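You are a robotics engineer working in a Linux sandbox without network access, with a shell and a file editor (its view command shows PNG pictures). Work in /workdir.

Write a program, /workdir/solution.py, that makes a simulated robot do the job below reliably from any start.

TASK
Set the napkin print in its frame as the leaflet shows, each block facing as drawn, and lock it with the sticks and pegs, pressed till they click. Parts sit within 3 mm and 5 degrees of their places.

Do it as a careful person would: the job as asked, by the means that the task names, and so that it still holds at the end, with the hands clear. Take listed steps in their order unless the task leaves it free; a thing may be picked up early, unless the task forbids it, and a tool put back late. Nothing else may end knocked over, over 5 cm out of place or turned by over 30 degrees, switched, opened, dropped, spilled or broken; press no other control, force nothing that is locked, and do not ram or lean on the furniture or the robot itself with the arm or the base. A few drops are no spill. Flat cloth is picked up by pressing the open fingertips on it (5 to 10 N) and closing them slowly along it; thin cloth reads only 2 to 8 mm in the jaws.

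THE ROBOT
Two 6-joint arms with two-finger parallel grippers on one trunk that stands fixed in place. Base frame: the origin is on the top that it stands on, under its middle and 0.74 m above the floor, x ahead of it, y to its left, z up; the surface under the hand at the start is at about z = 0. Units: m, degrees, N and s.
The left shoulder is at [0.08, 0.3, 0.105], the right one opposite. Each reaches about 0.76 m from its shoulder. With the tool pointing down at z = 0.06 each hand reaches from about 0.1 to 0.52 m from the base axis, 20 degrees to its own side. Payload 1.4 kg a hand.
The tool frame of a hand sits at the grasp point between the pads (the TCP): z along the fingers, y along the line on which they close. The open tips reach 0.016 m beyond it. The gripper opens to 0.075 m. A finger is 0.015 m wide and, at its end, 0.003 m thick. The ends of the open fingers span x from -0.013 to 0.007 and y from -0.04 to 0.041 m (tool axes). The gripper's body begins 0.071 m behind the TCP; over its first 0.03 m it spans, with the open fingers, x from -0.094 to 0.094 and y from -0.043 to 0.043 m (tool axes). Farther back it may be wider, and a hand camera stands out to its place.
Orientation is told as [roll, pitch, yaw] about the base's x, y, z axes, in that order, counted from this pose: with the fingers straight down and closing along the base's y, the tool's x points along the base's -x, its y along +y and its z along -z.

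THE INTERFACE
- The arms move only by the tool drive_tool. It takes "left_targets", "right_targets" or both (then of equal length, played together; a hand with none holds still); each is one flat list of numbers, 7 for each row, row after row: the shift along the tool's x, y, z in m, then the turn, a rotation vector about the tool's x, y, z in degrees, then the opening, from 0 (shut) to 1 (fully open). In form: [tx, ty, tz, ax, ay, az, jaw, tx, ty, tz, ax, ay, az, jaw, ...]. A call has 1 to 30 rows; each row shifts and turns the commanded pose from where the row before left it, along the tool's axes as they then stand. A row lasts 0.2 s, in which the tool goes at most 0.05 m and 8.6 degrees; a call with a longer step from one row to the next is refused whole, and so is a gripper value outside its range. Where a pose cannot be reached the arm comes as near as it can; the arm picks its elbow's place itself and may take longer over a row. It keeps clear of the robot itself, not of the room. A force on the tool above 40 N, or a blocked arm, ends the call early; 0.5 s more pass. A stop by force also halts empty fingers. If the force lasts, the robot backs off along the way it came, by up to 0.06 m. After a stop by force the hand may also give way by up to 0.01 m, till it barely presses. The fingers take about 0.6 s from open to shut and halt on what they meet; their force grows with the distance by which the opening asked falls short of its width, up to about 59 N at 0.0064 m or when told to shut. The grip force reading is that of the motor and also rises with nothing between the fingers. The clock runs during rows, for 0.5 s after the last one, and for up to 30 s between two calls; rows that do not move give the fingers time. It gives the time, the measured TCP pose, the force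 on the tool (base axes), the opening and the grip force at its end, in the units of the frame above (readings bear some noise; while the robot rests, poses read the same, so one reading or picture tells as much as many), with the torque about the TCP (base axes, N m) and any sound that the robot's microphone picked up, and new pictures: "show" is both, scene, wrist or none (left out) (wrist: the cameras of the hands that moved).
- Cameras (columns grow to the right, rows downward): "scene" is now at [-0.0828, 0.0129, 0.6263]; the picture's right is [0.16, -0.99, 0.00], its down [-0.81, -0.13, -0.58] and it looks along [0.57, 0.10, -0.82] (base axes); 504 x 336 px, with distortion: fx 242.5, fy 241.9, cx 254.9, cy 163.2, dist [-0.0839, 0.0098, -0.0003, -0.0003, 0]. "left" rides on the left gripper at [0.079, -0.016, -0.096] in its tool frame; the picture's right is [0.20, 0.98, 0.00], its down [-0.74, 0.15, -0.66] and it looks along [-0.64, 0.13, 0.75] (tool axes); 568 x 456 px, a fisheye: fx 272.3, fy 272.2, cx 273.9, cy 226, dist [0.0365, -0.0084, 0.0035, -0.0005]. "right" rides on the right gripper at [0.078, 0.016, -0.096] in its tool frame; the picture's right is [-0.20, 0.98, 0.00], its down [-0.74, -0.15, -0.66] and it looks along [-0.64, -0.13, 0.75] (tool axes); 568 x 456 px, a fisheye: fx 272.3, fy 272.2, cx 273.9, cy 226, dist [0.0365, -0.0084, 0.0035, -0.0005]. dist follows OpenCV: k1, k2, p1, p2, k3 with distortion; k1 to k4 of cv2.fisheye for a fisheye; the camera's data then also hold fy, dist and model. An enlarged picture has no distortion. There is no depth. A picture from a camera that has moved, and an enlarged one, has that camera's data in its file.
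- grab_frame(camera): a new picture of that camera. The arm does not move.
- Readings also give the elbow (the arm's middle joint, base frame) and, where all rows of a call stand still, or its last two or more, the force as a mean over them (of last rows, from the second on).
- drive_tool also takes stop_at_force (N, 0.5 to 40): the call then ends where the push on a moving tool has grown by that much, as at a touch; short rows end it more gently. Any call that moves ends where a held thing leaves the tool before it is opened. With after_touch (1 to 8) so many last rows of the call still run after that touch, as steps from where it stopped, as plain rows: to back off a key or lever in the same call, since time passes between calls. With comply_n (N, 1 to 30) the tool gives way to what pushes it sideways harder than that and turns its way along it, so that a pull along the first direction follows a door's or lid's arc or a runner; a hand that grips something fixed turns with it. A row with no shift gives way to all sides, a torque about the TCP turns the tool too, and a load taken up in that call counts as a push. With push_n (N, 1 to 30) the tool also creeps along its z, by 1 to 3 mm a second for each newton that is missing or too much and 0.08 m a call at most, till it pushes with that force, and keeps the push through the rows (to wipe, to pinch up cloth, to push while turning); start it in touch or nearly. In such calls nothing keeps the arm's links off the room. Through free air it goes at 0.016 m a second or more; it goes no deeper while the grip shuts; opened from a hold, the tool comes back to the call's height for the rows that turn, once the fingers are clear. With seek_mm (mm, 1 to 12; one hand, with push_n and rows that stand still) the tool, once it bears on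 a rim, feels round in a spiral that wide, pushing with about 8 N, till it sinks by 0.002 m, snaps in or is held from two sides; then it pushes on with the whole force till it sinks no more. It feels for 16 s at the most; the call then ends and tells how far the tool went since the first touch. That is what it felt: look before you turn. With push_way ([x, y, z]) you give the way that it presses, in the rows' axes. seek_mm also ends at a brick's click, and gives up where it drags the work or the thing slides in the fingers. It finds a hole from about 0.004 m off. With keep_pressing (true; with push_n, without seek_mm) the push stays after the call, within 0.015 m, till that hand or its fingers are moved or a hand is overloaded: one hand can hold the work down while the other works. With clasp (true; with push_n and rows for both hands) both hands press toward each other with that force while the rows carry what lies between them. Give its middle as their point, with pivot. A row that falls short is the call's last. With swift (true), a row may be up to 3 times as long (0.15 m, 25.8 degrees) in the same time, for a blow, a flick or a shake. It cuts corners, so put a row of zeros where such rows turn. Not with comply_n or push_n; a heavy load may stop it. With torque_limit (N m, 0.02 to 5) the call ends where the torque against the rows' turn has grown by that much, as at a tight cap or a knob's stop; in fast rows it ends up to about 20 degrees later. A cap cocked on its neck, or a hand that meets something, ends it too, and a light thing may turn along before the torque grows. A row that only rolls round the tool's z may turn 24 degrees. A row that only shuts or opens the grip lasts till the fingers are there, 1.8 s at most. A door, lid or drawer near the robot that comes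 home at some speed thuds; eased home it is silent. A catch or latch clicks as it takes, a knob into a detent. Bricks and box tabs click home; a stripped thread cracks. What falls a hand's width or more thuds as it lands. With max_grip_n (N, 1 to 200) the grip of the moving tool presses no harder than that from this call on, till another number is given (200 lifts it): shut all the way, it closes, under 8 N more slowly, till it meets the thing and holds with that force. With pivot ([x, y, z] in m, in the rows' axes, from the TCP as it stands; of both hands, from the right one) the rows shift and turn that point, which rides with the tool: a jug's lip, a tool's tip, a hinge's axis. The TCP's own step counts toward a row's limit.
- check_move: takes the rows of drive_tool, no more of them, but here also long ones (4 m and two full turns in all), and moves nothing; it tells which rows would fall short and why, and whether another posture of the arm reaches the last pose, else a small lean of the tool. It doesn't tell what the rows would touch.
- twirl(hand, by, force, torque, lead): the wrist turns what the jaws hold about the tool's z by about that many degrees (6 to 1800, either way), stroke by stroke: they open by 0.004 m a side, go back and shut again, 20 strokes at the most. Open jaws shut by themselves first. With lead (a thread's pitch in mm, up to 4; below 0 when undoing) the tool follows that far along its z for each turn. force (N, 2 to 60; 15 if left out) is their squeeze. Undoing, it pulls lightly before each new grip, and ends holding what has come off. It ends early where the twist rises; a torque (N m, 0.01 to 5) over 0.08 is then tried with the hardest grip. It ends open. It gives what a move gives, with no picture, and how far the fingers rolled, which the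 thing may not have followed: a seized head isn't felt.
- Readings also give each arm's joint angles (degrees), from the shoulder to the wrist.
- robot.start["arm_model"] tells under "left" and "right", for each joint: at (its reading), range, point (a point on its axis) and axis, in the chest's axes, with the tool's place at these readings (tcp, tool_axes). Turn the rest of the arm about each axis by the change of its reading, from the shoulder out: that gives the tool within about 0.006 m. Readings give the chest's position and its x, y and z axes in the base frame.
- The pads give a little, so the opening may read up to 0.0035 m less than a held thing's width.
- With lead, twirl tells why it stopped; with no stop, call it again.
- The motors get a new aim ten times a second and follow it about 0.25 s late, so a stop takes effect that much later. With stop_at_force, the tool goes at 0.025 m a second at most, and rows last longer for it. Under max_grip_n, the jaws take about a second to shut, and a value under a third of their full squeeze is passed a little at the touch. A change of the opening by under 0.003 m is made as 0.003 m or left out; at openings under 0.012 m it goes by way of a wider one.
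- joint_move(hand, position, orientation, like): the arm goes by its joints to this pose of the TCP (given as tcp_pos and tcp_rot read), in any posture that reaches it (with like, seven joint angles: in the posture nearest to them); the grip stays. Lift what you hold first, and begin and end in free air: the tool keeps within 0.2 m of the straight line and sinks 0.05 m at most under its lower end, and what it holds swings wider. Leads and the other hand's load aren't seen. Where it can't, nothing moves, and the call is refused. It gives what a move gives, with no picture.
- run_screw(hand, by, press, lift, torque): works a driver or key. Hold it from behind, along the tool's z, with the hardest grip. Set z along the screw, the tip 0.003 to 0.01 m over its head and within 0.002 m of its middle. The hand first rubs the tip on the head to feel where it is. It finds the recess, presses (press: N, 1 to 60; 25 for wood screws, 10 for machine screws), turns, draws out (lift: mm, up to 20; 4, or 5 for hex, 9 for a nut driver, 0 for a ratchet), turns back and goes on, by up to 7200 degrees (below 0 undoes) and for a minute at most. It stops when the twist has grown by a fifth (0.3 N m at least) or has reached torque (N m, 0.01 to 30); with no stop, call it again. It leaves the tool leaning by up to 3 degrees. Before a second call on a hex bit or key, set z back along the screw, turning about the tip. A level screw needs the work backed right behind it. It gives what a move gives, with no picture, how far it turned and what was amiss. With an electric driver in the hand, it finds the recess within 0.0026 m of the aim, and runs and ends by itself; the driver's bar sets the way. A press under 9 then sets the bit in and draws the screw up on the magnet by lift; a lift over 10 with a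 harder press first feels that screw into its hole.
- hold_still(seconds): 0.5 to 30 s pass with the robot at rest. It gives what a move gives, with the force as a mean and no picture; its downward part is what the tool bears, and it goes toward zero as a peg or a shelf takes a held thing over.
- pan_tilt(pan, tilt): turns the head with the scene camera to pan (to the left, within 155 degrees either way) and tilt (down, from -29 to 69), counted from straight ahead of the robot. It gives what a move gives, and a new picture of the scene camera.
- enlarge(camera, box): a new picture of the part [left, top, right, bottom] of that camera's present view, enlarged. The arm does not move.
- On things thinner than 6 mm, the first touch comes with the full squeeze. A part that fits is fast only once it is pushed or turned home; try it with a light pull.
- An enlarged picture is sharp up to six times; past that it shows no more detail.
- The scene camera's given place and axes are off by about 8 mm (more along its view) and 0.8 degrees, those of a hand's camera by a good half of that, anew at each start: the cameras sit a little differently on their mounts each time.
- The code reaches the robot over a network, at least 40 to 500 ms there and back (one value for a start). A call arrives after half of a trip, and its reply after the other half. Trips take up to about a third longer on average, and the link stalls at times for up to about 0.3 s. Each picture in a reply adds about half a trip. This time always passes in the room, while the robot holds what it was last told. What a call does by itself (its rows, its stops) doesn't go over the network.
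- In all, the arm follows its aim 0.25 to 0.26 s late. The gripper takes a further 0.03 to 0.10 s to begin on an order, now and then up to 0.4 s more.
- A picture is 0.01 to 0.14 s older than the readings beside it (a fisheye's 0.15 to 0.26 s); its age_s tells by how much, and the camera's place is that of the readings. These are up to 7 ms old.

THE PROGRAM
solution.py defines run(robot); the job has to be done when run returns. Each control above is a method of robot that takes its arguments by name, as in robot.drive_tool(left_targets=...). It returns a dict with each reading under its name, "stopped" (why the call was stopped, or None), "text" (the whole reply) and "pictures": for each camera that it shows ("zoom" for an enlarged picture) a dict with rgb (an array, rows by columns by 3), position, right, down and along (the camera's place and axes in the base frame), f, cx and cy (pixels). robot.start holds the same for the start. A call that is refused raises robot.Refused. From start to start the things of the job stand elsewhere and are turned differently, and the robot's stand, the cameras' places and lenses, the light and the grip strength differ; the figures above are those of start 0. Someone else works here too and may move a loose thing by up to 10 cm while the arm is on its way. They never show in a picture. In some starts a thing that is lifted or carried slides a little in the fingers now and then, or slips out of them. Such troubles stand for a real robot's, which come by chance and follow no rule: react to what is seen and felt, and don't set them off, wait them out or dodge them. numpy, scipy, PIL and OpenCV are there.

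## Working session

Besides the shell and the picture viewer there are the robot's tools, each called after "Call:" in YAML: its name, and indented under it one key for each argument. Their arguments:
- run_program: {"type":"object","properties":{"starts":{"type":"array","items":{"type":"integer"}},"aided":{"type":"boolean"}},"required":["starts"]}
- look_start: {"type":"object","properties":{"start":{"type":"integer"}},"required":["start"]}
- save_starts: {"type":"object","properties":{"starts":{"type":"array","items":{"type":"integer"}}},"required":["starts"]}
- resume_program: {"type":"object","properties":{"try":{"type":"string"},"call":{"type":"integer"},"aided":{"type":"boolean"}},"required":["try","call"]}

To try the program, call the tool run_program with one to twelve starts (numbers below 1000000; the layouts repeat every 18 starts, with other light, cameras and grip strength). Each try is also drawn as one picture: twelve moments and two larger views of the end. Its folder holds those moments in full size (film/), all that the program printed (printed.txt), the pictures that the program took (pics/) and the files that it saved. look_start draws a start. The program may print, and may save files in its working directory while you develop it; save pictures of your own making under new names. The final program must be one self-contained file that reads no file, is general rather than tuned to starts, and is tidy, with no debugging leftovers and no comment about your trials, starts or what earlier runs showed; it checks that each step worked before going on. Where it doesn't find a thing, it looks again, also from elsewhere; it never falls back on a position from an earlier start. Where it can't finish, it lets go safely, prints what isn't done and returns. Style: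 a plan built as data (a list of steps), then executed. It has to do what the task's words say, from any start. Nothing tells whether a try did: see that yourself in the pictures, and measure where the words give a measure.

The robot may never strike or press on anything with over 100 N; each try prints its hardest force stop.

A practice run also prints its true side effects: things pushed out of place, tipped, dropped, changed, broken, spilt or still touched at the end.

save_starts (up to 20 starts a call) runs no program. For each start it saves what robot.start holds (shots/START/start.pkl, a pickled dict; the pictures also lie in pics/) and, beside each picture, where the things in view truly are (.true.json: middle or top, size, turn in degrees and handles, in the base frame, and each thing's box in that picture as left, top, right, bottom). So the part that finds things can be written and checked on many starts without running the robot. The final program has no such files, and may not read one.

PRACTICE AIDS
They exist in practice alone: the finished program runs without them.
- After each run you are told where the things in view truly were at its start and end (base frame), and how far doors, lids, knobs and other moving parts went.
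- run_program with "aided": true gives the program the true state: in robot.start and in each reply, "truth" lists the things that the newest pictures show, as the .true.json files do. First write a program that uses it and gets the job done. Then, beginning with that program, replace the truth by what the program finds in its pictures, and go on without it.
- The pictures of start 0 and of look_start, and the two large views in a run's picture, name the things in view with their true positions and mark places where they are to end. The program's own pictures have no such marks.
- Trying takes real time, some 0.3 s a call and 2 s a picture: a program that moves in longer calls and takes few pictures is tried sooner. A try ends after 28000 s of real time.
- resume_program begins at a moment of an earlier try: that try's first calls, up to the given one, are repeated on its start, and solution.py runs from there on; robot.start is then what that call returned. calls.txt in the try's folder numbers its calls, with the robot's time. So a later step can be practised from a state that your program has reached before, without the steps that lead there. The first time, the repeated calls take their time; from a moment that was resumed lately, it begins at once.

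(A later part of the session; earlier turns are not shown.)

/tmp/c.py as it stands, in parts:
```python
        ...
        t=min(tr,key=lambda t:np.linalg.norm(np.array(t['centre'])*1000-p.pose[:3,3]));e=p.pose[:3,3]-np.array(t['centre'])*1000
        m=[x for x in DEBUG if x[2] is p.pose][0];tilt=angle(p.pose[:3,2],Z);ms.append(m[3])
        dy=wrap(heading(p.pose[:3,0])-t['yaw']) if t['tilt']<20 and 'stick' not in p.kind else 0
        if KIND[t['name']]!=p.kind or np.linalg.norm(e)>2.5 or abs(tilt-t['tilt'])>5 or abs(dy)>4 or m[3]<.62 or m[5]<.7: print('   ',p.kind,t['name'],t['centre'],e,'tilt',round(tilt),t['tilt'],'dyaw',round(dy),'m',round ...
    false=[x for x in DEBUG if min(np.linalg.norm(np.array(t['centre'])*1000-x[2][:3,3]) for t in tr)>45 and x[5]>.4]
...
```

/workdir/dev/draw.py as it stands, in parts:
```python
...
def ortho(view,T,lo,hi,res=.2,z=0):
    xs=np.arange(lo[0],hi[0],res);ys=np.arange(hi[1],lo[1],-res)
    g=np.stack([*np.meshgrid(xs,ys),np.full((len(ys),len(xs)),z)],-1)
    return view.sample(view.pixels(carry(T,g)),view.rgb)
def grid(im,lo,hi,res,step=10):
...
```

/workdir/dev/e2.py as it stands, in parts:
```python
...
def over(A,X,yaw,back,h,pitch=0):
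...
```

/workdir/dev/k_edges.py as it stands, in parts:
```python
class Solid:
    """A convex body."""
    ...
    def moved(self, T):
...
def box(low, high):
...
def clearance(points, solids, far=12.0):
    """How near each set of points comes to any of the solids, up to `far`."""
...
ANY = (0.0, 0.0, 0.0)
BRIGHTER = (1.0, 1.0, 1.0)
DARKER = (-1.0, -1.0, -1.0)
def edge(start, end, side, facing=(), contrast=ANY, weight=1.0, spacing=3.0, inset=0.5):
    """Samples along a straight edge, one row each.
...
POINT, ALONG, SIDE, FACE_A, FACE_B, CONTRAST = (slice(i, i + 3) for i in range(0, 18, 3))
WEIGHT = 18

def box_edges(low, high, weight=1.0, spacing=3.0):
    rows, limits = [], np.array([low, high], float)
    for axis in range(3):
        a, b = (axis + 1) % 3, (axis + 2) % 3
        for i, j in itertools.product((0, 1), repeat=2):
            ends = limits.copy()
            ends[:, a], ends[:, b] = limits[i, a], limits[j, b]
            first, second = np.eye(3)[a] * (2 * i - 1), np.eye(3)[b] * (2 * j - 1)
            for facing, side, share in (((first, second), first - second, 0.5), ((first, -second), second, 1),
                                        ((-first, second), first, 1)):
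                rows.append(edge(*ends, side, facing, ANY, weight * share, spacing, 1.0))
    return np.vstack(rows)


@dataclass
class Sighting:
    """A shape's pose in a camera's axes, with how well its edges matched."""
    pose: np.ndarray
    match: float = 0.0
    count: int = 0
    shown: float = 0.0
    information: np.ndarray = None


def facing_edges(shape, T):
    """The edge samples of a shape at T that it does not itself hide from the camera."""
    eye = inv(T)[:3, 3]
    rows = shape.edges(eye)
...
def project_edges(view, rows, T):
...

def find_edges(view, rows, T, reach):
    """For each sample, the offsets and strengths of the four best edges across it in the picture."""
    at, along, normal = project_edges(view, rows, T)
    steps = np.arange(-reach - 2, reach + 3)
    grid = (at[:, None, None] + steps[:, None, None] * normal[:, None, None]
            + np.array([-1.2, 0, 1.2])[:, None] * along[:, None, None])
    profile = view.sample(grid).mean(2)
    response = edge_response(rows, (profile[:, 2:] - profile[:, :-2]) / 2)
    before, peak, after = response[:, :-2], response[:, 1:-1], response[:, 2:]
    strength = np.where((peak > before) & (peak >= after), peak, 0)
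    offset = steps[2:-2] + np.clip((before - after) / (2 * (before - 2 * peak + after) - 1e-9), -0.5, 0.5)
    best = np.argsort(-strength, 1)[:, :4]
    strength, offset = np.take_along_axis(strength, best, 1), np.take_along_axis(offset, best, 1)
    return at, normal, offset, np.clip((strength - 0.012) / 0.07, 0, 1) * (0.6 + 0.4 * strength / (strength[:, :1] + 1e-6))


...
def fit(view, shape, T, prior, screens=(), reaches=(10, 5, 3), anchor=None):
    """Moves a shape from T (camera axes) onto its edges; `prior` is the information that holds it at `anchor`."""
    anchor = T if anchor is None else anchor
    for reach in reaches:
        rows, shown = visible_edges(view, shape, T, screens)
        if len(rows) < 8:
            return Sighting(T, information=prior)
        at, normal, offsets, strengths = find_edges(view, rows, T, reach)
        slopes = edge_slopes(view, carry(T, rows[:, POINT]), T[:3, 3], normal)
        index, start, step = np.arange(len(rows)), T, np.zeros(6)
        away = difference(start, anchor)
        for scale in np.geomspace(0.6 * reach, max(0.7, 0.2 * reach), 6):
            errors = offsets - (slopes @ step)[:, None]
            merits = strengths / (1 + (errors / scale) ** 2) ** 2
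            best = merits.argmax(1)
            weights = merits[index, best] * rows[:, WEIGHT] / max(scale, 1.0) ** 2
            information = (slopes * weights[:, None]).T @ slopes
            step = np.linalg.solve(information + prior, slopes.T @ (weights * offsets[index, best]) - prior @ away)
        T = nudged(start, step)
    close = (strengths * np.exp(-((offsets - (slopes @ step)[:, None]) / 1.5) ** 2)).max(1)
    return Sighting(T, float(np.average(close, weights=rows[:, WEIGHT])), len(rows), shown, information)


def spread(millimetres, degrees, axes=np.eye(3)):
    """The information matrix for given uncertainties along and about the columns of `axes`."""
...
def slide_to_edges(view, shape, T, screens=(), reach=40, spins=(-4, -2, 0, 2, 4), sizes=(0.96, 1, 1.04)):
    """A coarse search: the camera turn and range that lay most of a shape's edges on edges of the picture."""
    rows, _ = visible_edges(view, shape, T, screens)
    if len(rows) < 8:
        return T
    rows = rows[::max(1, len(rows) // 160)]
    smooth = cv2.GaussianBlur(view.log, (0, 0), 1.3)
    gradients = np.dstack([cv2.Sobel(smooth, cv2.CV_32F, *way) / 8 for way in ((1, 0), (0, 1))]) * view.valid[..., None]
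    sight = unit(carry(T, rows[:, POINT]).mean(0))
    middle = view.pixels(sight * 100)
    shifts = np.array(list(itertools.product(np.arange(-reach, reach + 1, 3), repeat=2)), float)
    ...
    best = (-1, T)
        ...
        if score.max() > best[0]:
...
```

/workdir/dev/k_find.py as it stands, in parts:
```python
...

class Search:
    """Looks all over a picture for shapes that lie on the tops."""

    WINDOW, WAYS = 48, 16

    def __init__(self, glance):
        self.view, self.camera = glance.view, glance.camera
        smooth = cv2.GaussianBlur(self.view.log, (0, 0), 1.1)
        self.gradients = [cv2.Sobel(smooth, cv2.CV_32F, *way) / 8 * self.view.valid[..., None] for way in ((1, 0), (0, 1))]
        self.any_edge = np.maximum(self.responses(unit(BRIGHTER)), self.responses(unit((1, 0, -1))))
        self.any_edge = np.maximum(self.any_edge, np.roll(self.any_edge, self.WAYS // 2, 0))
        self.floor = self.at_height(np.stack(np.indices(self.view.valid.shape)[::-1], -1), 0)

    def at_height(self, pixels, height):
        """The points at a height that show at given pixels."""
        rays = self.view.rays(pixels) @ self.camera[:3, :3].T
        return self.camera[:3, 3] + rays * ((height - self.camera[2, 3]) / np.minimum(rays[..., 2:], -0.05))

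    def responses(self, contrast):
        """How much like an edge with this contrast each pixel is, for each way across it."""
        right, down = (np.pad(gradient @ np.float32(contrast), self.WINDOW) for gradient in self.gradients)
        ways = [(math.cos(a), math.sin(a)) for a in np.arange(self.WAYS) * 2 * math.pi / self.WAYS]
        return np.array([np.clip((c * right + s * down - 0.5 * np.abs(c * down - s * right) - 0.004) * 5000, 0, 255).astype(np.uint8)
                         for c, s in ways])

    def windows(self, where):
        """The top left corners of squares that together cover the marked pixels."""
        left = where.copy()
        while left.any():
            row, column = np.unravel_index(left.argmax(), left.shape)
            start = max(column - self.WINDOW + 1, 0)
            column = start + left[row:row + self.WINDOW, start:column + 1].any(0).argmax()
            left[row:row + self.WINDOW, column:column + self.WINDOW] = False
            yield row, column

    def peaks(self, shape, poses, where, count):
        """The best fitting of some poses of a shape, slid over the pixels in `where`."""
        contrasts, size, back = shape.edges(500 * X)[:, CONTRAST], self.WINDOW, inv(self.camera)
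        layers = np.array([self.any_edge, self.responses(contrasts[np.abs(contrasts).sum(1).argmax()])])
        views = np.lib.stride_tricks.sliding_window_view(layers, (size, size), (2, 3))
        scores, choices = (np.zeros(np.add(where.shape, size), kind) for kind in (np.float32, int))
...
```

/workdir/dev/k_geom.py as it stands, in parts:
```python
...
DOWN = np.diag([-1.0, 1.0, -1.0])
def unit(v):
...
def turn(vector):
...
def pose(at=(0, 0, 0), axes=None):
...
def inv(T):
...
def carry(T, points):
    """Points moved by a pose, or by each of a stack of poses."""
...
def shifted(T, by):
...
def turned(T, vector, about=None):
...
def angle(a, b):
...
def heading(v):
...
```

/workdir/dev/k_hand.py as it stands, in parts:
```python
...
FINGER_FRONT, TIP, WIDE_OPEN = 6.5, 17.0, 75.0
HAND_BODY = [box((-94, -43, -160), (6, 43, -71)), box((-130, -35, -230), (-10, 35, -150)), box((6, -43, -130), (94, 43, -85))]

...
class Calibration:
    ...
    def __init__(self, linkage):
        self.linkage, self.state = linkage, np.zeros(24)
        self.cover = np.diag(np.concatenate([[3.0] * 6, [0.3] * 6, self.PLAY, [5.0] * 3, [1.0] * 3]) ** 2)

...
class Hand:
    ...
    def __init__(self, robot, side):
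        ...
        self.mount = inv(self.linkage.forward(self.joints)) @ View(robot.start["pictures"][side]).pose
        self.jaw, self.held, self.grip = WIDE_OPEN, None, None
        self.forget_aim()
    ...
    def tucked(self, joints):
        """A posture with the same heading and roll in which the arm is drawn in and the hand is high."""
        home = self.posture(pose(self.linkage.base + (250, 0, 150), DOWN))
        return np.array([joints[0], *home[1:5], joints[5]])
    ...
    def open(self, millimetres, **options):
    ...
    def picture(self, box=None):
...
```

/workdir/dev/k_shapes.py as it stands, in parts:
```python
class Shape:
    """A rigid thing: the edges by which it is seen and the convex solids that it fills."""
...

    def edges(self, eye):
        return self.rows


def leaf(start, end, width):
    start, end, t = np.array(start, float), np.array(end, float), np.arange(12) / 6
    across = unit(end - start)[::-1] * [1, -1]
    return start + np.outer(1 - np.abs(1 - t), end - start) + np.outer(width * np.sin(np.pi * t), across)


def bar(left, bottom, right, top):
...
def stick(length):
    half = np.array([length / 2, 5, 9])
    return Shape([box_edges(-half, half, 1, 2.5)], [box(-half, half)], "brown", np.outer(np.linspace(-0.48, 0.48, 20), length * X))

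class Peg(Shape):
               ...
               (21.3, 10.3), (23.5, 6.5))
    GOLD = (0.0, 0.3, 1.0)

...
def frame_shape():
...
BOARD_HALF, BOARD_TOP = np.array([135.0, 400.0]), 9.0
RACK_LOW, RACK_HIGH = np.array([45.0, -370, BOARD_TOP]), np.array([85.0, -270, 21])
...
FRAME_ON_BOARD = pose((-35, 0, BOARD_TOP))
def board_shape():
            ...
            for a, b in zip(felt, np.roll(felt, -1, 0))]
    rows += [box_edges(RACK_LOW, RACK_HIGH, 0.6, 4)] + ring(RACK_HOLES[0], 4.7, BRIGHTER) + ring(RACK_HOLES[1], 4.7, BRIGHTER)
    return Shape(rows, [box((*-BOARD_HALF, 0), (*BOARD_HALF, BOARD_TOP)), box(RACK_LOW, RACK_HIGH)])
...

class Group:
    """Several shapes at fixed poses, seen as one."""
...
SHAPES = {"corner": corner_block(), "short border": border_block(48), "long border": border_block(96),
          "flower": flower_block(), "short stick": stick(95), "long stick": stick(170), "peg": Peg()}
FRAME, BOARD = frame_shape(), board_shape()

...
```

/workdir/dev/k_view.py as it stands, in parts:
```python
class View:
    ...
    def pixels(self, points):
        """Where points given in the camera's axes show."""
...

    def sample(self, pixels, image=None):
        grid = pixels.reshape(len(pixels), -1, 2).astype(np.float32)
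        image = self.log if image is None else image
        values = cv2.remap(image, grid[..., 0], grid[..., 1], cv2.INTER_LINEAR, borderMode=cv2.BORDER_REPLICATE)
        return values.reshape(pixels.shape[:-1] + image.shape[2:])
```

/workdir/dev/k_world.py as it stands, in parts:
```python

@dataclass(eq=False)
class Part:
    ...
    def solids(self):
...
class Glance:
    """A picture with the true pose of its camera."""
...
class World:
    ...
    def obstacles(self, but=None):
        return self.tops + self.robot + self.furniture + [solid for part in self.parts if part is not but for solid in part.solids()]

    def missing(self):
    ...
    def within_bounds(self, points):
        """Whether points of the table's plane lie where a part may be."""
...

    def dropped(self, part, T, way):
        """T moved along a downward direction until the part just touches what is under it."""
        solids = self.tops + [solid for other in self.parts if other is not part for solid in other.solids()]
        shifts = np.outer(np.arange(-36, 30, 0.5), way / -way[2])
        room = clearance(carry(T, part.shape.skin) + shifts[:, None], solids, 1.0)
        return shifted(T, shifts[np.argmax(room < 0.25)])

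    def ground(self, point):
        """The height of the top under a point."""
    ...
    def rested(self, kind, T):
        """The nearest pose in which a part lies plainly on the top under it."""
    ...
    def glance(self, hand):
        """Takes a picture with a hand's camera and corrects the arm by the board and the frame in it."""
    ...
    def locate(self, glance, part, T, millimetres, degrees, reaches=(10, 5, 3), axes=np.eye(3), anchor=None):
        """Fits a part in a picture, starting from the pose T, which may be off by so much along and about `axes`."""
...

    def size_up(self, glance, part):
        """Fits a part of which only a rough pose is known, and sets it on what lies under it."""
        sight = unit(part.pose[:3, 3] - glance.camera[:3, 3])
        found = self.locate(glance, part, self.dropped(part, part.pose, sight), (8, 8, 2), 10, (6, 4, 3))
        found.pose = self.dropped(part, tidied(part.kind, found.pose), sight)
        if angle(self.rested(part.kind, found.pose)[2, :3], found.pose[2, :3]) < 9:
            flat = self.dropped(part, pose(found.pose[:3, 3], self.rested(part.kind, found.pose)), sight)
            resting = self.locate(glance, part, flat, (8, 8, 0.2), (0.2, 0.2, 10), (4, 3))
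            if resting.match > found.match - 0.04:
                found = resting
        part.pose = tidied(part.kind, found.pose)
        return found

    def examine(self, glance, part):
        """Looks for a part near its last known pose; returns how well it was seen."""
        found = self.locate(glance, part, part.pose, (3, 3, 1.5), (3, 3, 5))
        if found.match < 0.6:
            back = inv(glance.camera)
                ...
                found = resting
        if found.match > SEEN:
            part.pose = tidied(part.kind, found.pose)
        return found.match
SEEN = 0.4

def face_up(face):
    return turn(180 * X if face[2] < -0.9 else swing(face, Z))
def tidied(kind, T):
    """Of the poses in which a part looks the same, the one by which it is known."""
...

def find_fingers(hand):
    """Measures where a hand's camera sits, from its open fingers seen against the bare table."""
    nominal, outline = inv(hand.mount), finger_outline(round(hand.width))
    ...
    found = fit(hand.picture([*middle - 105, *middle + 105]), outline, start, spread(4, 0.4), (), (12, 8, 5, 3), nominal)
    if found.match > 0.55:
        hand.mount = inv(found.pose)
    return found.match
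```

View /workdir/pics/m.png

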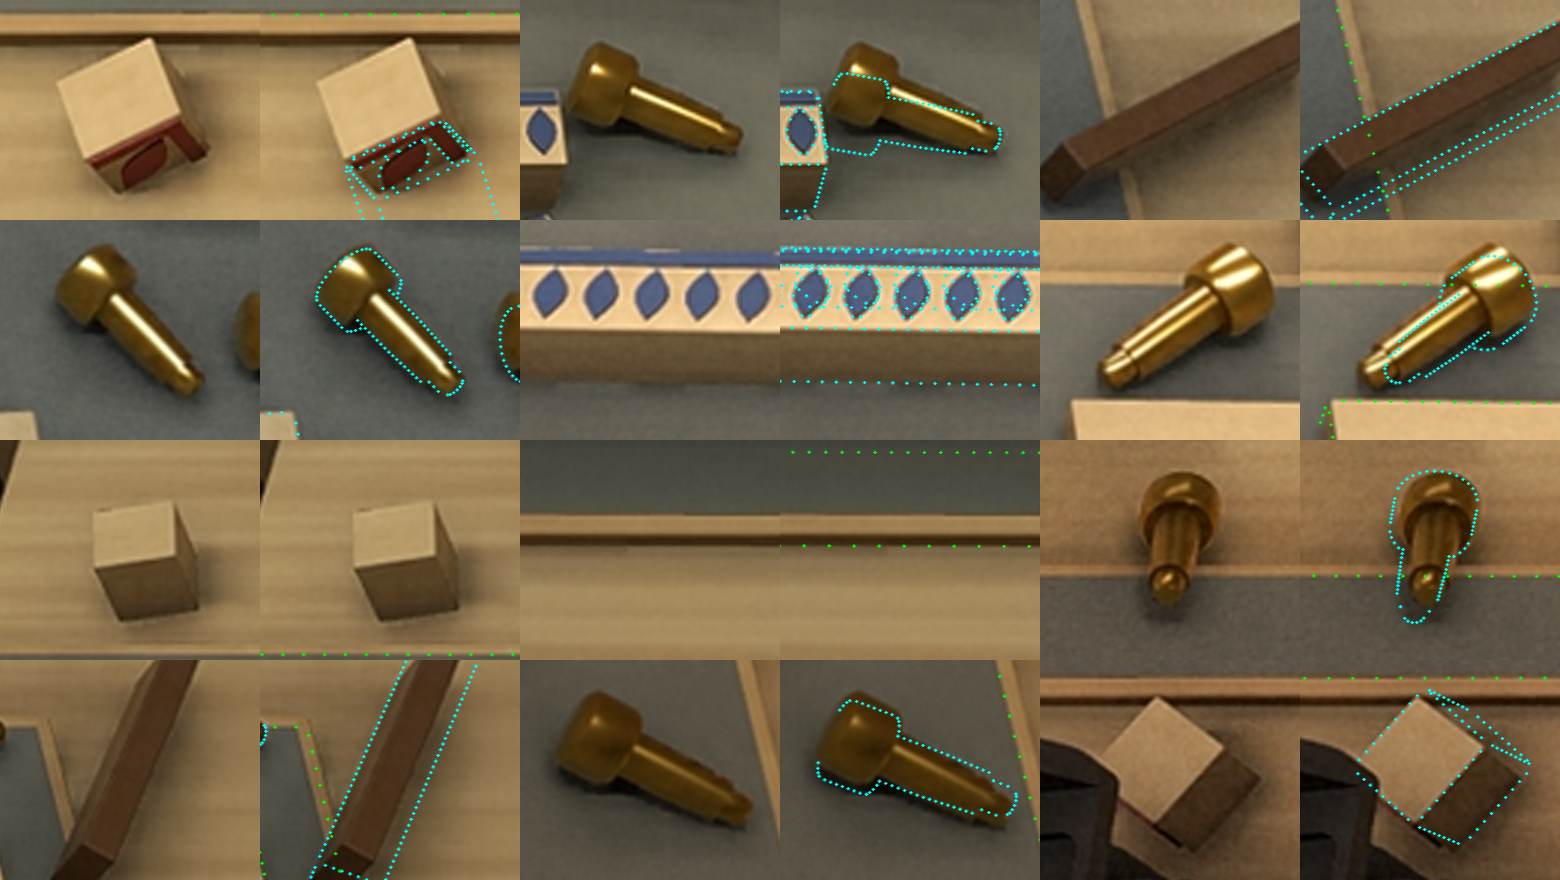

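```bash
cd /workdir; python - <<'E'
p='/workdir/dev/k_shapes.py';s=open(p).read()
s=s.replace('''    def edges(self, eye):
        return self.rows


def leaf''','''    def edges(self, eye):
        return self.rows

    def image(self, view, distance):
        """The form of a picture in which its edges show best."""
        return view.log


def leaf''')
s=s.replace('''    return Shape([box_edges(-half, half, 1, 2.5)], [box''','''    return Shape([box_edges(-half, half, 1, 2.5, (-0.3, 0.4, 1))], [box''')
s=s.replace('''    GOLD = (0.0, 0.3, 1.0)''','''    GOLD = (0.0, 0.0, 1.0)''')
s=s.replace('''    def edges(self, eye):
        rows, bearing''','''    def image(self, view, distance):
        """How little yellow each pixel is, with the brass's highlights painted over."""
        yellow = view.log[..., 1] - view.log[..., 2]
        yellow = np.minimum(yellow, np.percentile(yellow[::4, ::4][view.valid[::4, ::4] > 0], 15) + 0.8)
        return -cv2.morphologyEx(yellow, cv2.MORPH_CLOSE, disc(round(2.2 * view.focal[0] / distance)))[..., None] * np.float32(self.GOLD)

    def edges(self, eye):
        rows, bearing''')
s=s.replace('''    rows += [box_edges(RACK_LOW''','''    outer = bar(*-BOARD_HALF, *BOARD_HALF)
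    for a, b in zip(outer, np.roll(outer, -1, 0)):
        out = (b[1] - a[1], a[0] - b[0], 0)
        rows += [edge((*a, z), (*b, z), out, [out], contrast, 0.4, 6) for z, contrast in ((BOARD_TOP, DARKER), (0, BRIGHTER))]
    rows += [box_edges(RACK_LOW''')
s=s.replace('''class Group:''','''def leaflet_shape():
    """The leaflet leans back; its axes start at the middle of its foot."""
    ends, up = [210 * Y, -210 * Y], np.array([190.0, 0, 265])
    rows = [edge(*ends, X, (), (0, 0.3, 1), 1, 6)] + [edge(end, end + 0.15 * up, -end, (), (0, 0.3, 1), 1, 4) for end in ends]
    return Shape(rows, [Solid([end + corner for end in ends for corner in (0 * X, up - 25 * X, up * X)])])


class Group(Shape):''')
s=s.replace('FRAME, BOARD = frame_shape(), board_shape()','FRAME, BOARD, LEAFLET = frame_shape(), board_shape(), leaflet_shape()')
open(p,'w').write(s)

p='/workdir/dev/k_edges.py';s=open(p).read()
s=s.replace('def box_edges(low, high, weight=1.0, spacing=3.0):','def box_edges(low, high, weight=1.0, spacing=3.0, outward=ANY):')
s=s.replace('''            for facing, side, share in (((first, second), first - second, 0.5), ((first, -second), second, 1),
                                        ((-first, second), first, 1)):
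                rows.append(edge(*ends, side, facing, ANY, weight * share, spacing, 1.0))''','''            for facing, side, contrast, share in (((first, second), first - second, ANY, 0.5),
                                                  ((first, -second), second, outward, 1), ((-first, second), first, outward, 1)):
                rows.append(edge(*ends, side, facing, contrast, weight * share, spacing, 1.0))''')
s=s.replace('def find_edges(view, rows, T, reach):','def find_edges(view, image, rows, T, reach):').replace('view.sample(grid).mean(2)','view.sample(grid, image).mean(2)')
s=s.replace('''    anchor = T if anchor is None else anchor
''','''    anchor, image = T if anchor is None else anchor, shape.image(view, np.linalg.norm(T[:3, 3]))
''').replace('find_edges(view, rows, T, reach)\n','find_edges(view, image, rows, T, reach)\n')
s=s.replace('smooth = cv2.GaussianBlur(view.log, (0, 0), 1.3)','smooth = cv2.GaussianBlur(shape.image(view, np.linalg.norm(T[:3, 3])), (0, 0), 1.3)')
open(p,'w').write(s)

p='/workdir/dev/k_view.py';s=open(p).read()
s=s.replace('''    def sample(self, pixels, image=None):''','''    def sample(self, pixels, image):''').replace('''        image = self.log if image is None else image
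''','')
s+='''def disc(radius):
    return cv2.getStructuringElement(cv2.MORPH_ELLIPSE, (2 * radius + 1, 2 * radius + 1))


def grown(mask, pixels):
    return cv2.dilate(mask.astype(np.uint8), disc(pixels)) > 0


'''
s=s.replace('image.shape[2:])\n\ndef','image.shape[2:])\n\n\ndef')
open(p,'w').write(s)

p='/workdir/dev/k_find.py';s=open(p).read()
s=s[:s.index('class Search')]+'''class Search:
    """Looks all over a picture for shapes that lie on the tops."""

    WAYS = 16

    def __init__(self, glance):
        self.view, self.camera = glance.view, glance.camera
        self.window = 24 if self.view.lens == "fisheye" else 48
        self.gradients = self.slopes(self.view.log)
        self.any_edge = np.maximum(*(self.responses(self.gradients, unit(contrast)) for contrast in (BRIGHTER, (1, 0, -1))))
        self.any_edge = np.maximum(self.any_edge, np.roll(self.any_edge, self.WAYS // 2, 0))
        self.floor = self.at_height(np.stack(np.indices(self.view.valid.shape)[::-1], -1), 0)

    def at_height(self, pixels, height):
        """The points at a height that show at given pixels."""
        rays = self.view.rays(pixels) @ self.camera[:3, :3].T
        return self.camera[:3, 3] + rays * ((height - self.camera[2, 3]) / np.minimum(rays[..., 2:], -0.05))

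    def slopes(self, image):
        smooth = cv2.GaussianBlur(image, (0, 0), 1.1)
        return [cv2.Sobel(smooth, cv2.CV_32F, *way) / 8 * self.view.valid[..., None] for way in ((1, 0), (0, 1))]

    def responses(self, gradients, contrast):
        """How much like an edge with this contrast each pixel is, for each way across it."""
        right, down = (np.pad(gradient @ np.float32(contrast), self.window) for gradient in gradients)
        ways = [(math.cos(a), math.sin(a)) for a in np.arange(self.WAYS) * 2 * math.pi / self.WAYS]
        return np.array([np.clip((c * right + s * down - 0.5 * np.abs(c * down - s * right) - 0.004) * 5000, 0, 255).astype(np.uint8)
                         for c, s in ways])

    def windows(self, where):
        """The top left corners of squares that together cover the marked pixels."""
        left, size = where.copy(), self.window
        while left.any():
            row, column = np.unravel_index(left.argmax(), left.shape)
            start = max(column - size + 1, 0)
            column = start + left[row:row + size, start:column + 1].any(0).argmax()
            left[row:row + size, column:column + size] = False
            yield row, column

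    def score_map(self, shape, T, layers):
        """How well a shape at T, in the camera's axes, lies on edges when it is slid over a window."""
        rows = facing_edges(shape, T)
        total, rows = rows[:, WEIGHT].sum(), rows[::1 + len(rows) // 120]
        at, _, normal = project_edges(self.view, rows, T)
        way = np.rint(np.arctan2(normal[:, 1], normal[:, 0]) / 2 / math.pi * self.WAYS).astype(int) % self.WAYS
        x, y = np.clip(np.rint(at).astype(int) + self.window // 2, 0, self.view.size + self.window).T
        shares = np.float32(rows[:, WEIGHT] / rows[:, WEIGHT].sum() / 255)
        return (np.tensordot(shares, layers[rows[:, CONTRAST].any(1).astype(int), way, y, x], 1) - 0.2) * math.sqrt(total)

    def peaks(self, shape, groups, where, count):
        """Likely poses of a shape: those of each group that fit best when slid over the pixels in `where`."""
        if not where.any():
            return []
        contrasts, size, back = shape.edges(500 * X)[:, CONTRAST], self.window, inv(self.camera)
        gradients = self.slopes(shape.image(self.view, np.linalg.norm(self.floor[where].mean(0) - self.camera[:3, 3])))
        layers = np.array([self.any_edge, self.responses(gradients, contrasts[np.abs(contrasts).sum(1).argmax()])])
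        layers, found = np.lib.stride_tricks.sliding_window_view(layers, (size, size), (2, 3)), []
        for (row, column), poses in itertools.product(self.windows(where), groups):
            place, inside = self.at_height((column + size // 2, row + size // 2), poses[0][2, 3]), where[row:row + size, column:column + size]
            maps = np.array([self.score_map(shape, back @ pose(place, T), layers) for T in poses])[:, :len(inside), :inside.shape[1]]
            scores = maps.max(0) * inside
            for y, x in np.argwhere((scores == cv2.dilate(scores, np.ones((15, 15)))) & (scores > 0)):
                T = poses[maps[:, y, x].argmax()]
                found.append((scores[y, x], pose(self.at_height((column + x, row + y), T[2, 3]), T)))
        kept = []
        for _, T in sorted(found, key=lambda peak: -peak[0]):
            if len(kept) < count and sum(np.linalg.norm(T[:2, 3] - other[:2, 3]) < 15 for other in kept) < 4:
                kept.append(T)
        return kept

    def colours(self, board):
        """Which pixels have which colour, judged against the felt."""
        felt = np.all(np.abs(carry(inv(board), self.floor)[..., :2]) < BOARD_HALF, -1) & (self.view.valid > 0)
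        red, green, blue = np.moveaxis(self.view.log - np.median(self.view.log[felt], 0), -1, 0)
        warm, yellow = red - green, green - blue
        return {"red": warm > 0.46, "blue": yellow < -0.2, "green": (warm < -0.12) & (yellow > 0.15), "gold": yellow > 0.58,
                "brown": (np.abs(warm - 0.33) < 0.12) & (green < -0.15) & (np.abs(yellow - 0.3) < 0.17),
                "wood": (np.abs(warm - 0.18) < 0.12) & (np.abs(yellow - 0.33) < 0.2) & (green > -0.7)}

    def cornered(self):
        """The pixels around which edges run in more than one way."""
        xx, xy, yy = (cv2.GaussianBlur((a * b).sum(-1), (0, 0), 6) for a, b in itertools.combinations_with_replacement(self.gradients, 2))
        return xx + yy - np.hypot(xx - yy, 2 * xy) > 2e-4

    def covered_by(self, solids):
        mask = np.zeros_like(self.view.valid)
        for solid in solids:
            cv2.fillConvexPoly(mask, cv2.convexHull(np.int32(self.view.pixels(carry(inv(self.camera), solid.corners)))), 1)
        return mask > 0


def find_board(view):
    """The board's pose in a scene camera's axes, or None."""
    search, back = Search(Glance(view, view.pose)), inv(view.pose)
    where = np.all(np.abs(search.floor[..., :2] - (290, 0)) < (110, 220), -1)
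    both, prior = Group([(BOARD, inv(FRAME_ON_BOARD)), (FRAME, np.eye(4))]), spread((50, 50, 10), (1, 1, 3), back[:3, :3])
    best = Sighting(None, 0.5)
    for T in search.peaks(FRAME, [[pose(BOARD_TOP * Z, turn(yaw * Z)) for yaw in range(-14, 15, 2)]], where, 2):
        start = fit(view, FRAME, back @ T, prior, (), (6, 3)).pose
        best = max(best, *(fit(view, both, start, prior, (), (reach, 5, 3)) for reach in (5, 8, 12)), key=lambda found: found.match)
    return None if best.pose is None else best.pose @ inv(FRAME_ON_BOARD)


def find_leaflet(world, search):
    """The leaflet's pose behind the board."""
    where = np.all(np.abs(carry(inv(world.board), search.floor)[..., :2] - (210, -30)) < (70, 110), -1)
    poses = [pose(axes=turn(yaw * Z)) for yaw in np.arange(-20, 20, 0.8)]
    return (search.peaks(LEAFLET, [poses], where, 1) or [world.board @ pose(170 * X)])[0]


@functools.cache
def lying_poses(kind):
    """The ways in which a part may lie about at the felt's height, in groups that differ only in their heading."""
    shape = SHAPES[kind]
    yaws = turn(np.outer(np.arange(0, 360, min(10, 200 / shape.half[0])), Z))
    if kind == "peg":
        return [[pose(17 * Z, R) for R in yaws @ turn(lean * Y)] for lean in (64, 80, 100)] + [[pose(32 * Z, R) for R in (np.eye(3), DOWN)]]
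    if "stick" in kind:
        sloping = [[pose(15 * Z, R) for R in yaws @ turn(800 / shape.half[0] / 1.7 * Y) @ face_up(face)] for face in (Z, Y)]
        return sloping + [[pose((BOARD_TOP + shape.half @ face) * Z, R) for R in yaws[:len(yaws) // 2 + 1] @ face_up(face)] for face in (Z, Y)]
    faces = [face for face in (Z, Y, -Y, X, -X, -Z) if abs(shape.half @ face) < 30]
    groups = [[pose((BOARD_TOP + abs(shape.half @ face)) * Z, R) for R in yaws @ face_up(face)] for face in faces]
    return groups + [[turned(T, 27 * axis) for T in groups[0]] for axis in (X, -X, Y, -Y) if kind == "corner"]


def find_parts(world, glance, search):
    """Adds to the world those of its missing parts that a picture shows: first by their colours, then by bare wood."""
    colours, view = search.colours(world.board), glance.view
    free = world.within_bounds(search.floor) & (view.valid > 0) & ~search.covered_by(world.part_solids())

    def painted(part, bare):
        points, colour = (part.shape.skin * 0.7, "wood") if bare else (part.shape.paint, part.shape.colour)
        return view.sample(view.pixels(carry(inv(glance.camera) @ part.pose, points)), np.float32(colours[colour] & free)).mean()

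    for bare in (False, True):
        candidates = []
        for kind, count in world.missing().items():
            shape, groups = SHAPES[kind], lying_poses(kind)
            if not bare:
                where = grown(~grown(~colours[shape.colour], 1) & free, 16 if isinstance(shape, Block) else 3)
            elif isinstance(shape, Block):
                groups = [poses for poses in groups if poses[0][2, 2] < -0.9 or shape.half[1] > 20 and poses[0][2, 1] > 0.9]
                where = colours["wood"] & search.cornered() & ~search.covered_by(world.tops[2:3])
            else:
                continue
            for T in search.peaks(shape, groups, where & free, 6 + 6 * count):
                part = Part(kind, T)
                found = world.size_up(glance, part)
                DEBUG.append((kind, bare, part.pose, found.match, found.count, painted(part, bare)))
                if found.match > 0.5:
                    candidates.append(((found.match - 0.4) * found.count, part))
        for _, part in sorted(candidates, key=lambda candidate: -candidate[0]):
            if part.kind in world.missing() and painted(part, bare) > 0.5:
                world.parts.append(part)
                free &= ~grown(search.covered_by(part.solids()), 2)
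'''
open(p,'w').write(s)

p='/workdir/dev/k_world.py';s=open(p).read()
s=s.replace('''        return self.tops + self.robot + self.furniture + [solid for part in self.parts if part is not but for solid in part.solids()]
''','''        return self.tops + self.robot + self.furniture + self.part_solids(but)

    def part_solids(self, but=None):
        return [solid for part in self.parts if part is not but for solid in part.solids()]
''')
a=s.index('    def dropped');b=s.index('    def ground')
s=s[:a]+'''    def dropped(self, part, T, way):
        """T moved along a downward direction to the lowest place at which the part is not sunk into anything."""
        shifts = np.outer(np.arange(30, -36, -0.75), way / -way[2])
        room = clearance(carry(T, part.shape.skin) + shifts[:, None], self.tops + self.part_solids(part), 1.0)
        T = shifted(T, shifts[np.argmax(room > -1.5)])
        return shifted(T, 1.2 * way / way[2])

'''+s[b:]
a=s.index('    def size_up');b=s.index('    def examine')
s=s[:a]+'''    def size_up(self, glance, part):
        """Fits a part of which only a rough pose is known, and sets it on what lies under it."""
        sight = unit(part.pose[:3, 3] - glance.camera[:3, 3])
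        found = self.locate(glance, part, self.dropped(part, part.pose, sight), (8, 8, 2), 8, (6, 4, 3))
        found = self.locate(glance, part, self.dropped(part, tidied(part.kind, found.pose), sight), (8, 8, 0.5), 8, (3,))
        found.pose = tidied(part.kind, found.pose)
        flat = self.rested(part.kind, found.pose)
        if angle(flat[2, :3], found.pose[2, :3]) < 12:
            flat = self.dropped(part, pose(found.pose[:3, 3], flat), sight)
            if abs(self.rested(part.kind, flat)[2, 3] - flat[2, 3]) < 1.5:
                resting = self.locate(glance, part, self.rested(part.kind, flat), (8, 8, 0.2), (0.2, 0.2, 10), (4, 3))
                resting.match += 0.04
                found = max(found, resting, key=lambda sighting: sighting.match)
        part.pose = tidied(part.kind, found.pose)
        return found

'''+s[b:]
open(p,'w').write(s)
E
sed -i "s/W.furniture+=find_leaflet.*t1=time.time()/Lf=find_leaflet(W,S);W.furniture+=[x.moved(Lf) for x in LEAFLET.solids];t1=time.time();lt=[t for t in truth(s) if 'leaf' in t['name']];le=difference(Lf,pose(np.array(lt[0]['centre'])*[1000,1000,0],turn((lt[0]['yaw']+90)*Z))@pose(-96.5*X))[[0,1,5]] if lt else Lf[:2,3]/; s/'leaflet',np.sort.*None)/'leaflet',le)/" /tmp/c.py
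sed -i 's/view.sample(view.pixels(carry(T,g)),view.rgb)/view.sample(view.pixels(carry(T,g)),view.rgb)/' dev/draw.py
(python /tmp/c.py 127 128 129 130 132 133 > /tmp/o1 2>&1 &  python /tmp/c.py 134 136 138 141 143 > /tmp/o2 2>&1; wait); cat /tmp/o1 /tmp/o2
```

```text
127 {} t 3.9 25.8 leaflet [ 9.32 -3.38 -0.2 ]
    min match 0.77 false [('long stick', [392.0, 55.0, 38.0], 0.53, 0.65)]
128 {} t 3.5 18.8 leaflet [ 6.89 -1.39  0.4 ]
    corner corner block [0.172, 0.145, 0.015] [-0.15 -2.16  2.65] tilt 29 25 dyaw 0 m 0.83 paint 1.0 False
    min match 0.76 false [('long stick', [498.0, 96.0, 5.0], 0.58, 0.73), ('long stick', [492.0, 3.0, 5.0], 0.57, 0.75)]
129 {} t 2.8 22.6 leaflet [ 8.26  8.78 -0.4 ]
    long stick long locking stick [0.419, 0.033, 0.018] [-0.47 -0.15  1.88] tilt 6 0 dyaw 0 m 0.93 paint 1.0 False
    corner corner block [0.485, 0.3, 0.012] [ 0.81  0.72 -0.4 ] tilt 180 90 dyaw 0 m 0.82 paint 1.0 True
    min match 0.74 false [('long stick', [365.0, -326.0, 5.0], 0.53, 0.58), ('corner', [180.0, 412.0, 21.0], 0.38, 0.78)]
130 {} t 2.5 21.2 leaflet [7.43 0.39 0.  ]
    long stick long locking stick [0.44, 0.037, 0.018] [ 0.92 -0.37  0.36] tilt 7 0 dyaw 0 m 0.92 paint 1.0 False
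    peg taper peg [0.32, -0.167, 0.017] [ 0.51 -0.38 -0.01] tilt 80 80 dyaw 0 m 0.82 paint 0.64 False
    peg taper peg [0.319, -0.219, 0.017] [-1.25 -0.78  1.48] tilt 74 80 dyaw 0 m 0.78 paint 0.98 False
    min match 0.75 false [('long stick', [447.0, 81.0, 21.0], 0.62, 0.75), ('long stick', [446.0, 82.0, 22.0], 0.61, 0.74)]
132 {} t 2.7 24.5 leaflet [8.84 7.   0.  ]
    long stick long locking stick [0.405, 0.007, 0.018] [ 0.67 -0.22  0.57] tilt 6 0 dyaw 0 m 0.85 paint 0.98 False
    long border long border block [0.222, 0.483, 0.021] [-0.1   1.12 -0.4 ] tilt 0 0 dyaw 0 m 0.55 paint 0.62 False
    peg taper peg [0.386, -0.2, 0.017] [ 1.14 -1.5  -0.  ] tilt 80 80 dyaw 0 m 0.85 paint 0.57 False
    min match 0.55 false [('long stick', [416.0, -37.0, 19.0], 0.55, 0.75), ('long stick', [411.0, -38.0, 25.0], 0.55, 0.71)]
133 {} t 2.9 15.8 leaflet [8.32 5.5  0.  ]
    long stick long locking stick [0.41, 0.1, 0.018] [-0.33  0.16  1.87] tilt 5 0 dyaw 0 m 0.91 paint 1.0 False
    peg taper peg [0.355, -0.247, 0.017] [-0.35 -1.59  2.29] tilt 72 80 dyaw 0 m 0.76 paint 0.97 False
    corner corner block [0.484, 0.22, 0.012] [ 1.29  0.22 -0.4 ] tilt 180 90 dyaw 0 m 0.87 paint 1.0 True
    min match 0.76 false [('long stick', [410.0, 55.0, 19.0], 0.66, 0.74), ('long stick', [406.0, 54.0, 24.0], 0.65, 0.73)]
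134 {} t 3.0 23.9 leaflet [ 6.56 -4.34 -0.4 ]
    long stick long locking stick [0.397, 0.077, 0.018] [1.13 0.18 0.2 ] tilt 5 0 dyaw 0 m 0.94 paint 1.0 False
    corner corner block [0.118, 0.3, 0.012] [-0.3   0.71 -0.4 ] tilt 180 90 dyaw 0 m 0.85 paint 0.98 True
    min match 0.77 false [('long stick', [384.0, 121.0, 25.0], 0.66, 0.69), ('long stick', [380.0, 119.0, 30.0], 0.65, 0.7)]
136 {} t 3.5 21.9 leaflet [ 8.39  2.37 -0.2 ]
    long stick long locking stick [0.413, 0.006, 0.018] [ 0.82 -0.34  0.17] tilt 5 0 dyaw 0 m 0.96 paint 1.0 False
    short stick short locking stick [0.435, -0.314, 0.015] [-4.7   0.66  1.91] tilt 10 13 dyaw 0 m 0.83 paint 1.0 False
    corner corner block [0.489, 0.304, 0.012] [ 0.48  0.5  -0.4 ] tilt 180 90 dyaw 0 m 0.95 paint 1.0 True
    min match 0.79 false [('long stick', [404.0, 51.0, 25.0], 0.62, 0.7), ('long stick', [413.0, -44.0, 25.0], 0.6, 0.7)]
138 {} t 3.1 28.3 leaflet [557.01 -31.83]
    short stick short locking stick [0.368, -0.51, 0.009] [-0.61 -0.87  0.82] tilt 6 0 dyaw 0 m 0.88 paint 0.52 False
    peg taper peg [0.262, -0.428, 0.017] [ 0.21 -0.34 -0.01] tilt 80 80 dyaw 0 m 0.86 paint 0.62 False
    corner corner block [0.488, 0.076, 0.012] [ 0.46  0.54 -0.4 ] tilt 180 90 dyaw 0 m 0.89 paint 1.0 True
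    min match 0.68 false [('long stick', [421.0, -17.0, 24.0], 0.63, 0.73), ('long stick', [424.0, -15.0, 19.0], 0.62, 0.69)]
Traceback (most recent call last):
ValueError: not enough values to unpack (expected 2, got 0)

During handling of the above exception, another exception occurred:

Traceback (most recent call last):
  File "/tmp/c.py", line 6, in <module>
    b=find_board(v);W=World(board_of(s));g=Glance(v,W.board@inv(b));S=Search(g)
                                                            ~~~^^^
  File "<string>", line 41, in inv
numpy.linalg.LinAlgError: 0-dimensional array given. Array must be at least two-dimensional
```

```bash
cd /workdir; python - <<'E'
p='/workdir/dev/k_find.py';s=open(p).read()
s=s.replace('spread((50, 50, 10), (1, 1, 3), back[:3, :3])','spread((50, 50, 15), (1, 1, 3), back[:3, :3])')
s=s.replace('''    for T in search.peaks(FRAME, [[pose(BOARD_TOP * Z, turn(yaw * Z)) for yaw in range(-14, 15, 2)]], where, 2):
''','''    groups = [[pose((BOARD_TOP + off) * Z, turn(yaw * Z)) for yaw in range(-14, 15, 2)] for off in (-28, -14, 0, 14, 28)]
    for T in search.peaks(FRAME, groups, where, 3):
''')
s=s.replace('''"gold": yellow > 0.58,
''','''
                "gold": ~grown(~grown(yellow > 0.58, 3), 3),
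''').replace('(yellow > 0.15), \n','(yellow > 0.15),\n')
s=s.replace('painted(part, bare) > 0.5:','painted(part, bare) > 0.42:')
s=s.replace('''                if found.match > 0.5:
                    candidates.append(((found.match - 0.4) * found.count, part))''','''                if found.match > SEEN:
                    candidates.append((found.evidence, part))''')
open(p,'w').write(s)

p='/workdir/dev/k_edges.py';s=open(p).read()
s=s.replace('''    information: np.ndarray = None
''','''    information: np.ndarray = None

    @property
    def evidence(self):
        return (self.match - 0.4) * self.count
''')
open(p,'w').write(s)

p='/workdir/dev/k_hand.py';s=open(p).read()
s=s.replace('HAND_BODY = [box((-94, -43, -160), (6, 43, -71)), box((-130, -35, -230), (-10, 35, -150)), box((6, -43, -130), (94, 43, -85))]',
 'HAND_BODY = [box((-94, -43, -150), (6, 43, -71)), box((-100, -56, -230), (12, 56, -150)), box((6, -40, -130), (95, 40, -82))]')
s=s.replace('[3.0] * 6, [0.3] * 6, self.PLAY, [5.0] * 3, [1.0] * 3]','[3.0] * 6, [0.3] * 6, self.PLAY, [10.0, 10.0, 5.0], [1.0] * 3]')
s=s.replace('(250, 0, 150), DOWN','(190, 0, 130), DOWN')
s=s.replace('self.jaw, self.held, self.grip = WIDE_OPEN, None, None','self.jaw, self.held, self.grip, self.taken_at = WIDE_OPEN, None, None, None')
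open(p,'w').write(s)

p='/workdir/dev/k_world.py';s=open(p).read()
a=s.index('@dataclass(eq=False)');b=s.index('@dataclass\nclass Glance')
s=s[:a]+'''SEEN = 0.52


@dataclass(eq=False)
class Part:
    """A block, stick or peg; `step` is set once it is in the frame.

    `variants` holds the turns that leave a block's outline as it is, each with the evidence that its ink lies so.
    """
    kind: str
    pose: np.ndarray
    step: "Step" = None
    variants: list = None
    pushes: int = 0
    locked: bool = False

    @property
    def shape(self):
        return SHAPES[self.kind]

    @property
    def ink_known(self):
        return all(R[2, 2] > 0.5 or score < -8 for R, score in self.variants or ())

    def solids(self):
        return [solid.moved(self.pose) for solid in self.shape.solids]


'''+s[b:]
a=s.index('    def size_up');b=s.index('def face_up')
s=s[:a]+'''    def levelled(self, glance, part, found):
        """A sighting, or in its stead one of the part lying plainly on a top where that is as likely."""
        found.pose = tidied(part.kind, found.pose)
        flat = self.rested(part.kind, found.pose)
        if angle(flat[2, :3], found.pose[2, :3]) > 12:
            return found
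        flat = self.dropped(part, pose(found.pose[:3, 3], flat), found.pose[:3, 3] - glance.camera[:3, 3])
        if abs(self.rested(part.kind, flat)[2, 3] - flat[2, 3]) > 1.5:
            return found
        resting = self.locate(glance, part, self.rested(part.kind, flat), (4, 4, 0.3), (0.2, 0.2, 6), (4, 3))
        resting.pose = tidied(part.kind, resting.pose)
        even = len({self.ground(corner) for corner in carry(flat, part.shape.corners * 1.1)}) == 1
        return resting if resting.match > found.match - (0.15 if even else 0.04) else found

    def size_up(self, glance, part, T):
        """Fits a part of which only a rough pose is known, and sets it on what lies under it."""
        sight = T[:3, 3] - glance.camera[:3, 3]
        found = self.locate(glance, part, self.dropped(part, T, sight), (8, 8, 2), 8, (6, 4, 3))
        found = self.locate(glance, part, self.dropped(part, tidied(part.kind, found.pose), sight), (8, 8, 0.5), 8, (3,))
        return self.levelled(glance, part, found)

    def examine(self, glance, part):
        """Looks for a part at and around its last known pose; returns how well it was seen."""
        found = self.levelled(glance, part, self.locate(glance, part, part.pose, (3, 3, 1.5), (3, 3, 5)))
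        if found.match < 0.72:
            search = Search(glance)
            rows, columns = np.indices(glance.view.valid.shape)
            near = np.linalg.norm(search.at_height(np.dstack([columns, rows]), part.pose[2, 3]) - part.pose[:3, 3], axis=-1) < 16
            lift = (self.ground(part.pose[:3, 3]) - BOARD_TOP) * Z
            for T in search.peaks(part.shape, [[shifted(T, lift) for T in poses] for poses in lying_poses(part.kind)], near, 6):
                other = self.size_up(glance, part, T)
                if other.evidence > found.evidence + 4:
                    found, part.variants = other, None
        if found.match > SEEN:
            part.pose = found.pose
            self.orient(glance, part)
        return found.match

    def orient(self, glance, part):
        """Weighs anew on which face of a block the ink is, and how it is turned there."""
        if not isinstance(part.shape, Block):
            return
        half = part.shape.half
        variants = part.variants or [(R, 0) for R in Rotation.create_group("O").as_matrix() if np.allclose(np.abs(R) @ half, half, atol=1)]
        sightings = [self.locate(glance, part, part.pose @ pose(axes=R), (1, 1, 0.3), 1, (3,)) for R, _ in variants]
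        scores = np.array([max(score, -16) + found.evidence for (_, score), found in zip(variants, sightings)])
        leanings = [2 * (np.trace(R) > 2) - 5 * (found.pose[2, 2] < -0.7) for (R, _), found in zip(variants, sightings)]
        best = np.argmax(scores + leanings)
        if np.trace(variants[best][0]) < 2:
            part.pose = sightings[best].pose
        part.variants = [(variants[best][0].T @ R, score - scores[best]) for (R, _), score in zip(variants, scores)]


'''+s[b:]
a=s.index('def find_fingers')
s=s.replace('''    if found.match > 0.55:
        hand.mount = inv(found.pose)
    return found.match
''','''    return Sighting(inv(found.pose), found.match)
''').replace("from its open fingers seen against the bare table.","from its open fingers in its picture.")
open(p,'w').write(s)

p='/workdir/dev/k_find.py';s=open(p).read()
s=s.replace('''                part = Part(kind, T)
                found = world.size_up(glance, part)
''','''                part = Part(kind, T)
                found = world.size_up(glance, part, T)
                part.pose = found.pose
''').replace('''                world.parts.append(part)
''','''                world.parts.append(part)
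                world.orient(glance, part)
''')
open(p,'w').write(s)
E
sed -i "s/m=\[x for x in DEBUG if x\[2\] is p.pose\]\[0\]/m=max([x for x in DEBUG if x[0]==p.kind and np.linalg.norm(x[2][:3,3]-p.pose[:3,3])<3],key=lambda x:x[3])/; s/round(m\[5\],2),m\[1\])/round(m[5],2),m[1],p.ink_known)/; s/or m\[5\]<.7:/or m[5]<.6 or not p.ink_known:/; /min match/d" /tmp/c.py
(python /tmp/c.py 127 128 129 130 132 133 > /tmp/o1 2>&1 &  python /tmp/c.py 134 136 138 141 143 > /tmp/o2 2>&1; wait); cat /tmp/o1 /tmp/o2
```

```text
127 {} t 8.8 26.6 leaflet [ 9.32 -3.38 -0.2 ]
128 {} t 7.8 17.6 leaflet [ 6.89 -1.39  0.4 ]
    corner corner block [0.33, 0.207, 0.021] [ 0.11  0.52 -0.4 ] tilt 0 0 dyaw 1 m 0.97 paint 0.0 False True
    corner corner block [0.172, 0.145, 0.015] [-0.15 -2.16  2.65] tilt 29 25 dyaw 0 m 0.83 paint 1.0 False True
129 {} t 6.7 24.6 leaflet [ 8.26  8.78 -0.4 ]
    long stick long locking stick [0.419, 0.033, 0.018] [-9.21 -2.42 12.08] tilt 12 0 dyaw 0 m 0.82 paint 1.0 False True
    corner corner block [0.485, 0.3, 0.012] [ 0.5   1.03 -0.41] tilt 90 90 dyaw 0 m 0.78 paint 1.0 True False
130 {} t 6.5 25.1 leaflet [7.42 0.39 0.  ]
    long stick long locking stick [0.44, 0.037, 0.018] [ 0.91 -0.37  0.36] tilt 7 0 dyaw 0 m 0.92 paint 1.0 False True
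132 {'long border': 1} t 7.8 26.0 leaflet [8.84 7.   0.  ]
    long stick long locking stick [0.405, 0.007, 0.018] [ 0.67 -0.22  0.57] tilt 6 0 dyaw 0 m 0.85 paint 0.98 False True
133 {} t 6.0 14.7 leaflet [8.3 5.5 0. ]
    corner corner block [0.161, 0.168, 0.012] [-0.75 -0.17 -0.2 ] tilt 90 90 dyaw 0 m 0.79 paint 0.71 False False
    corner corner block [0.484, 0.22, 0.012] [ 1.71  0.03 -0.37] tilt 90 90 dyaw 0 m 0.83 paint 1.0 True False
134 {} t 6.6 24.8 leaflet [ 7.85 -4.32 -0.4 ]
    long stick long locking stick [0.397, 0.077, 0.018] [1.13 0.18 0.19] tilt 5 0 dyaw 0 m 0.94 paint 1.0 False True
    corner corner block [0.118, 0.3, 0.012] [-0.18  0.79 -0.39] tilt 90 90 dyaw 0 m 0.81 paint 0.98 True False
136 {} t 8.2 20.1 leaflet [ 8.4   2.37 -0.2 ]
    flower flower block [0.254, -0.218, 0.021] [-0.27 -1.   -0.45] tilt 0 0 dyaw 0 m 0.96 paint 0.18 False True
    short stick short locking stick [0.435, -0.314, 0.015] [ 0.53 -3.54  4.36] tilt 13 13 dyaw 0 m 0.88 paint 1.0 False True
    corner corner block [0.489, 0.304, 0.012] [ 1.18  0.77 -0.34] tilt 90 90 dyaw 0 m 0.91 paint 1.0 True False
138 {} t 7.8 31.2 leaflet [557.   -31.83]
    flower flower block [0.262, -0.298, 0.021] [-0.19 -0.63 -0.42] tilt 0 0 dyaw 0 m 0.94 paint 0.11 False True
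    corner corner block [0.488, 0.076, 0.012] [ 1.16  0.32 -0.35] tilt 90 90 dyaw 0 m 0.85 paint 1.0 True False
141 {} t 9.5 21.0 leaflet [ 8.73 -4.27  0.6 ]
    corner corner block [0.274, 0.239, 0.021] [-0.27  0.04 -0.41] tilt 0 0 dyaw 0 m 0.89 paint 0.0 False True
143 {} t 7.1 22.8 leaflet [17.77 -9.68 -0.4 ]
```

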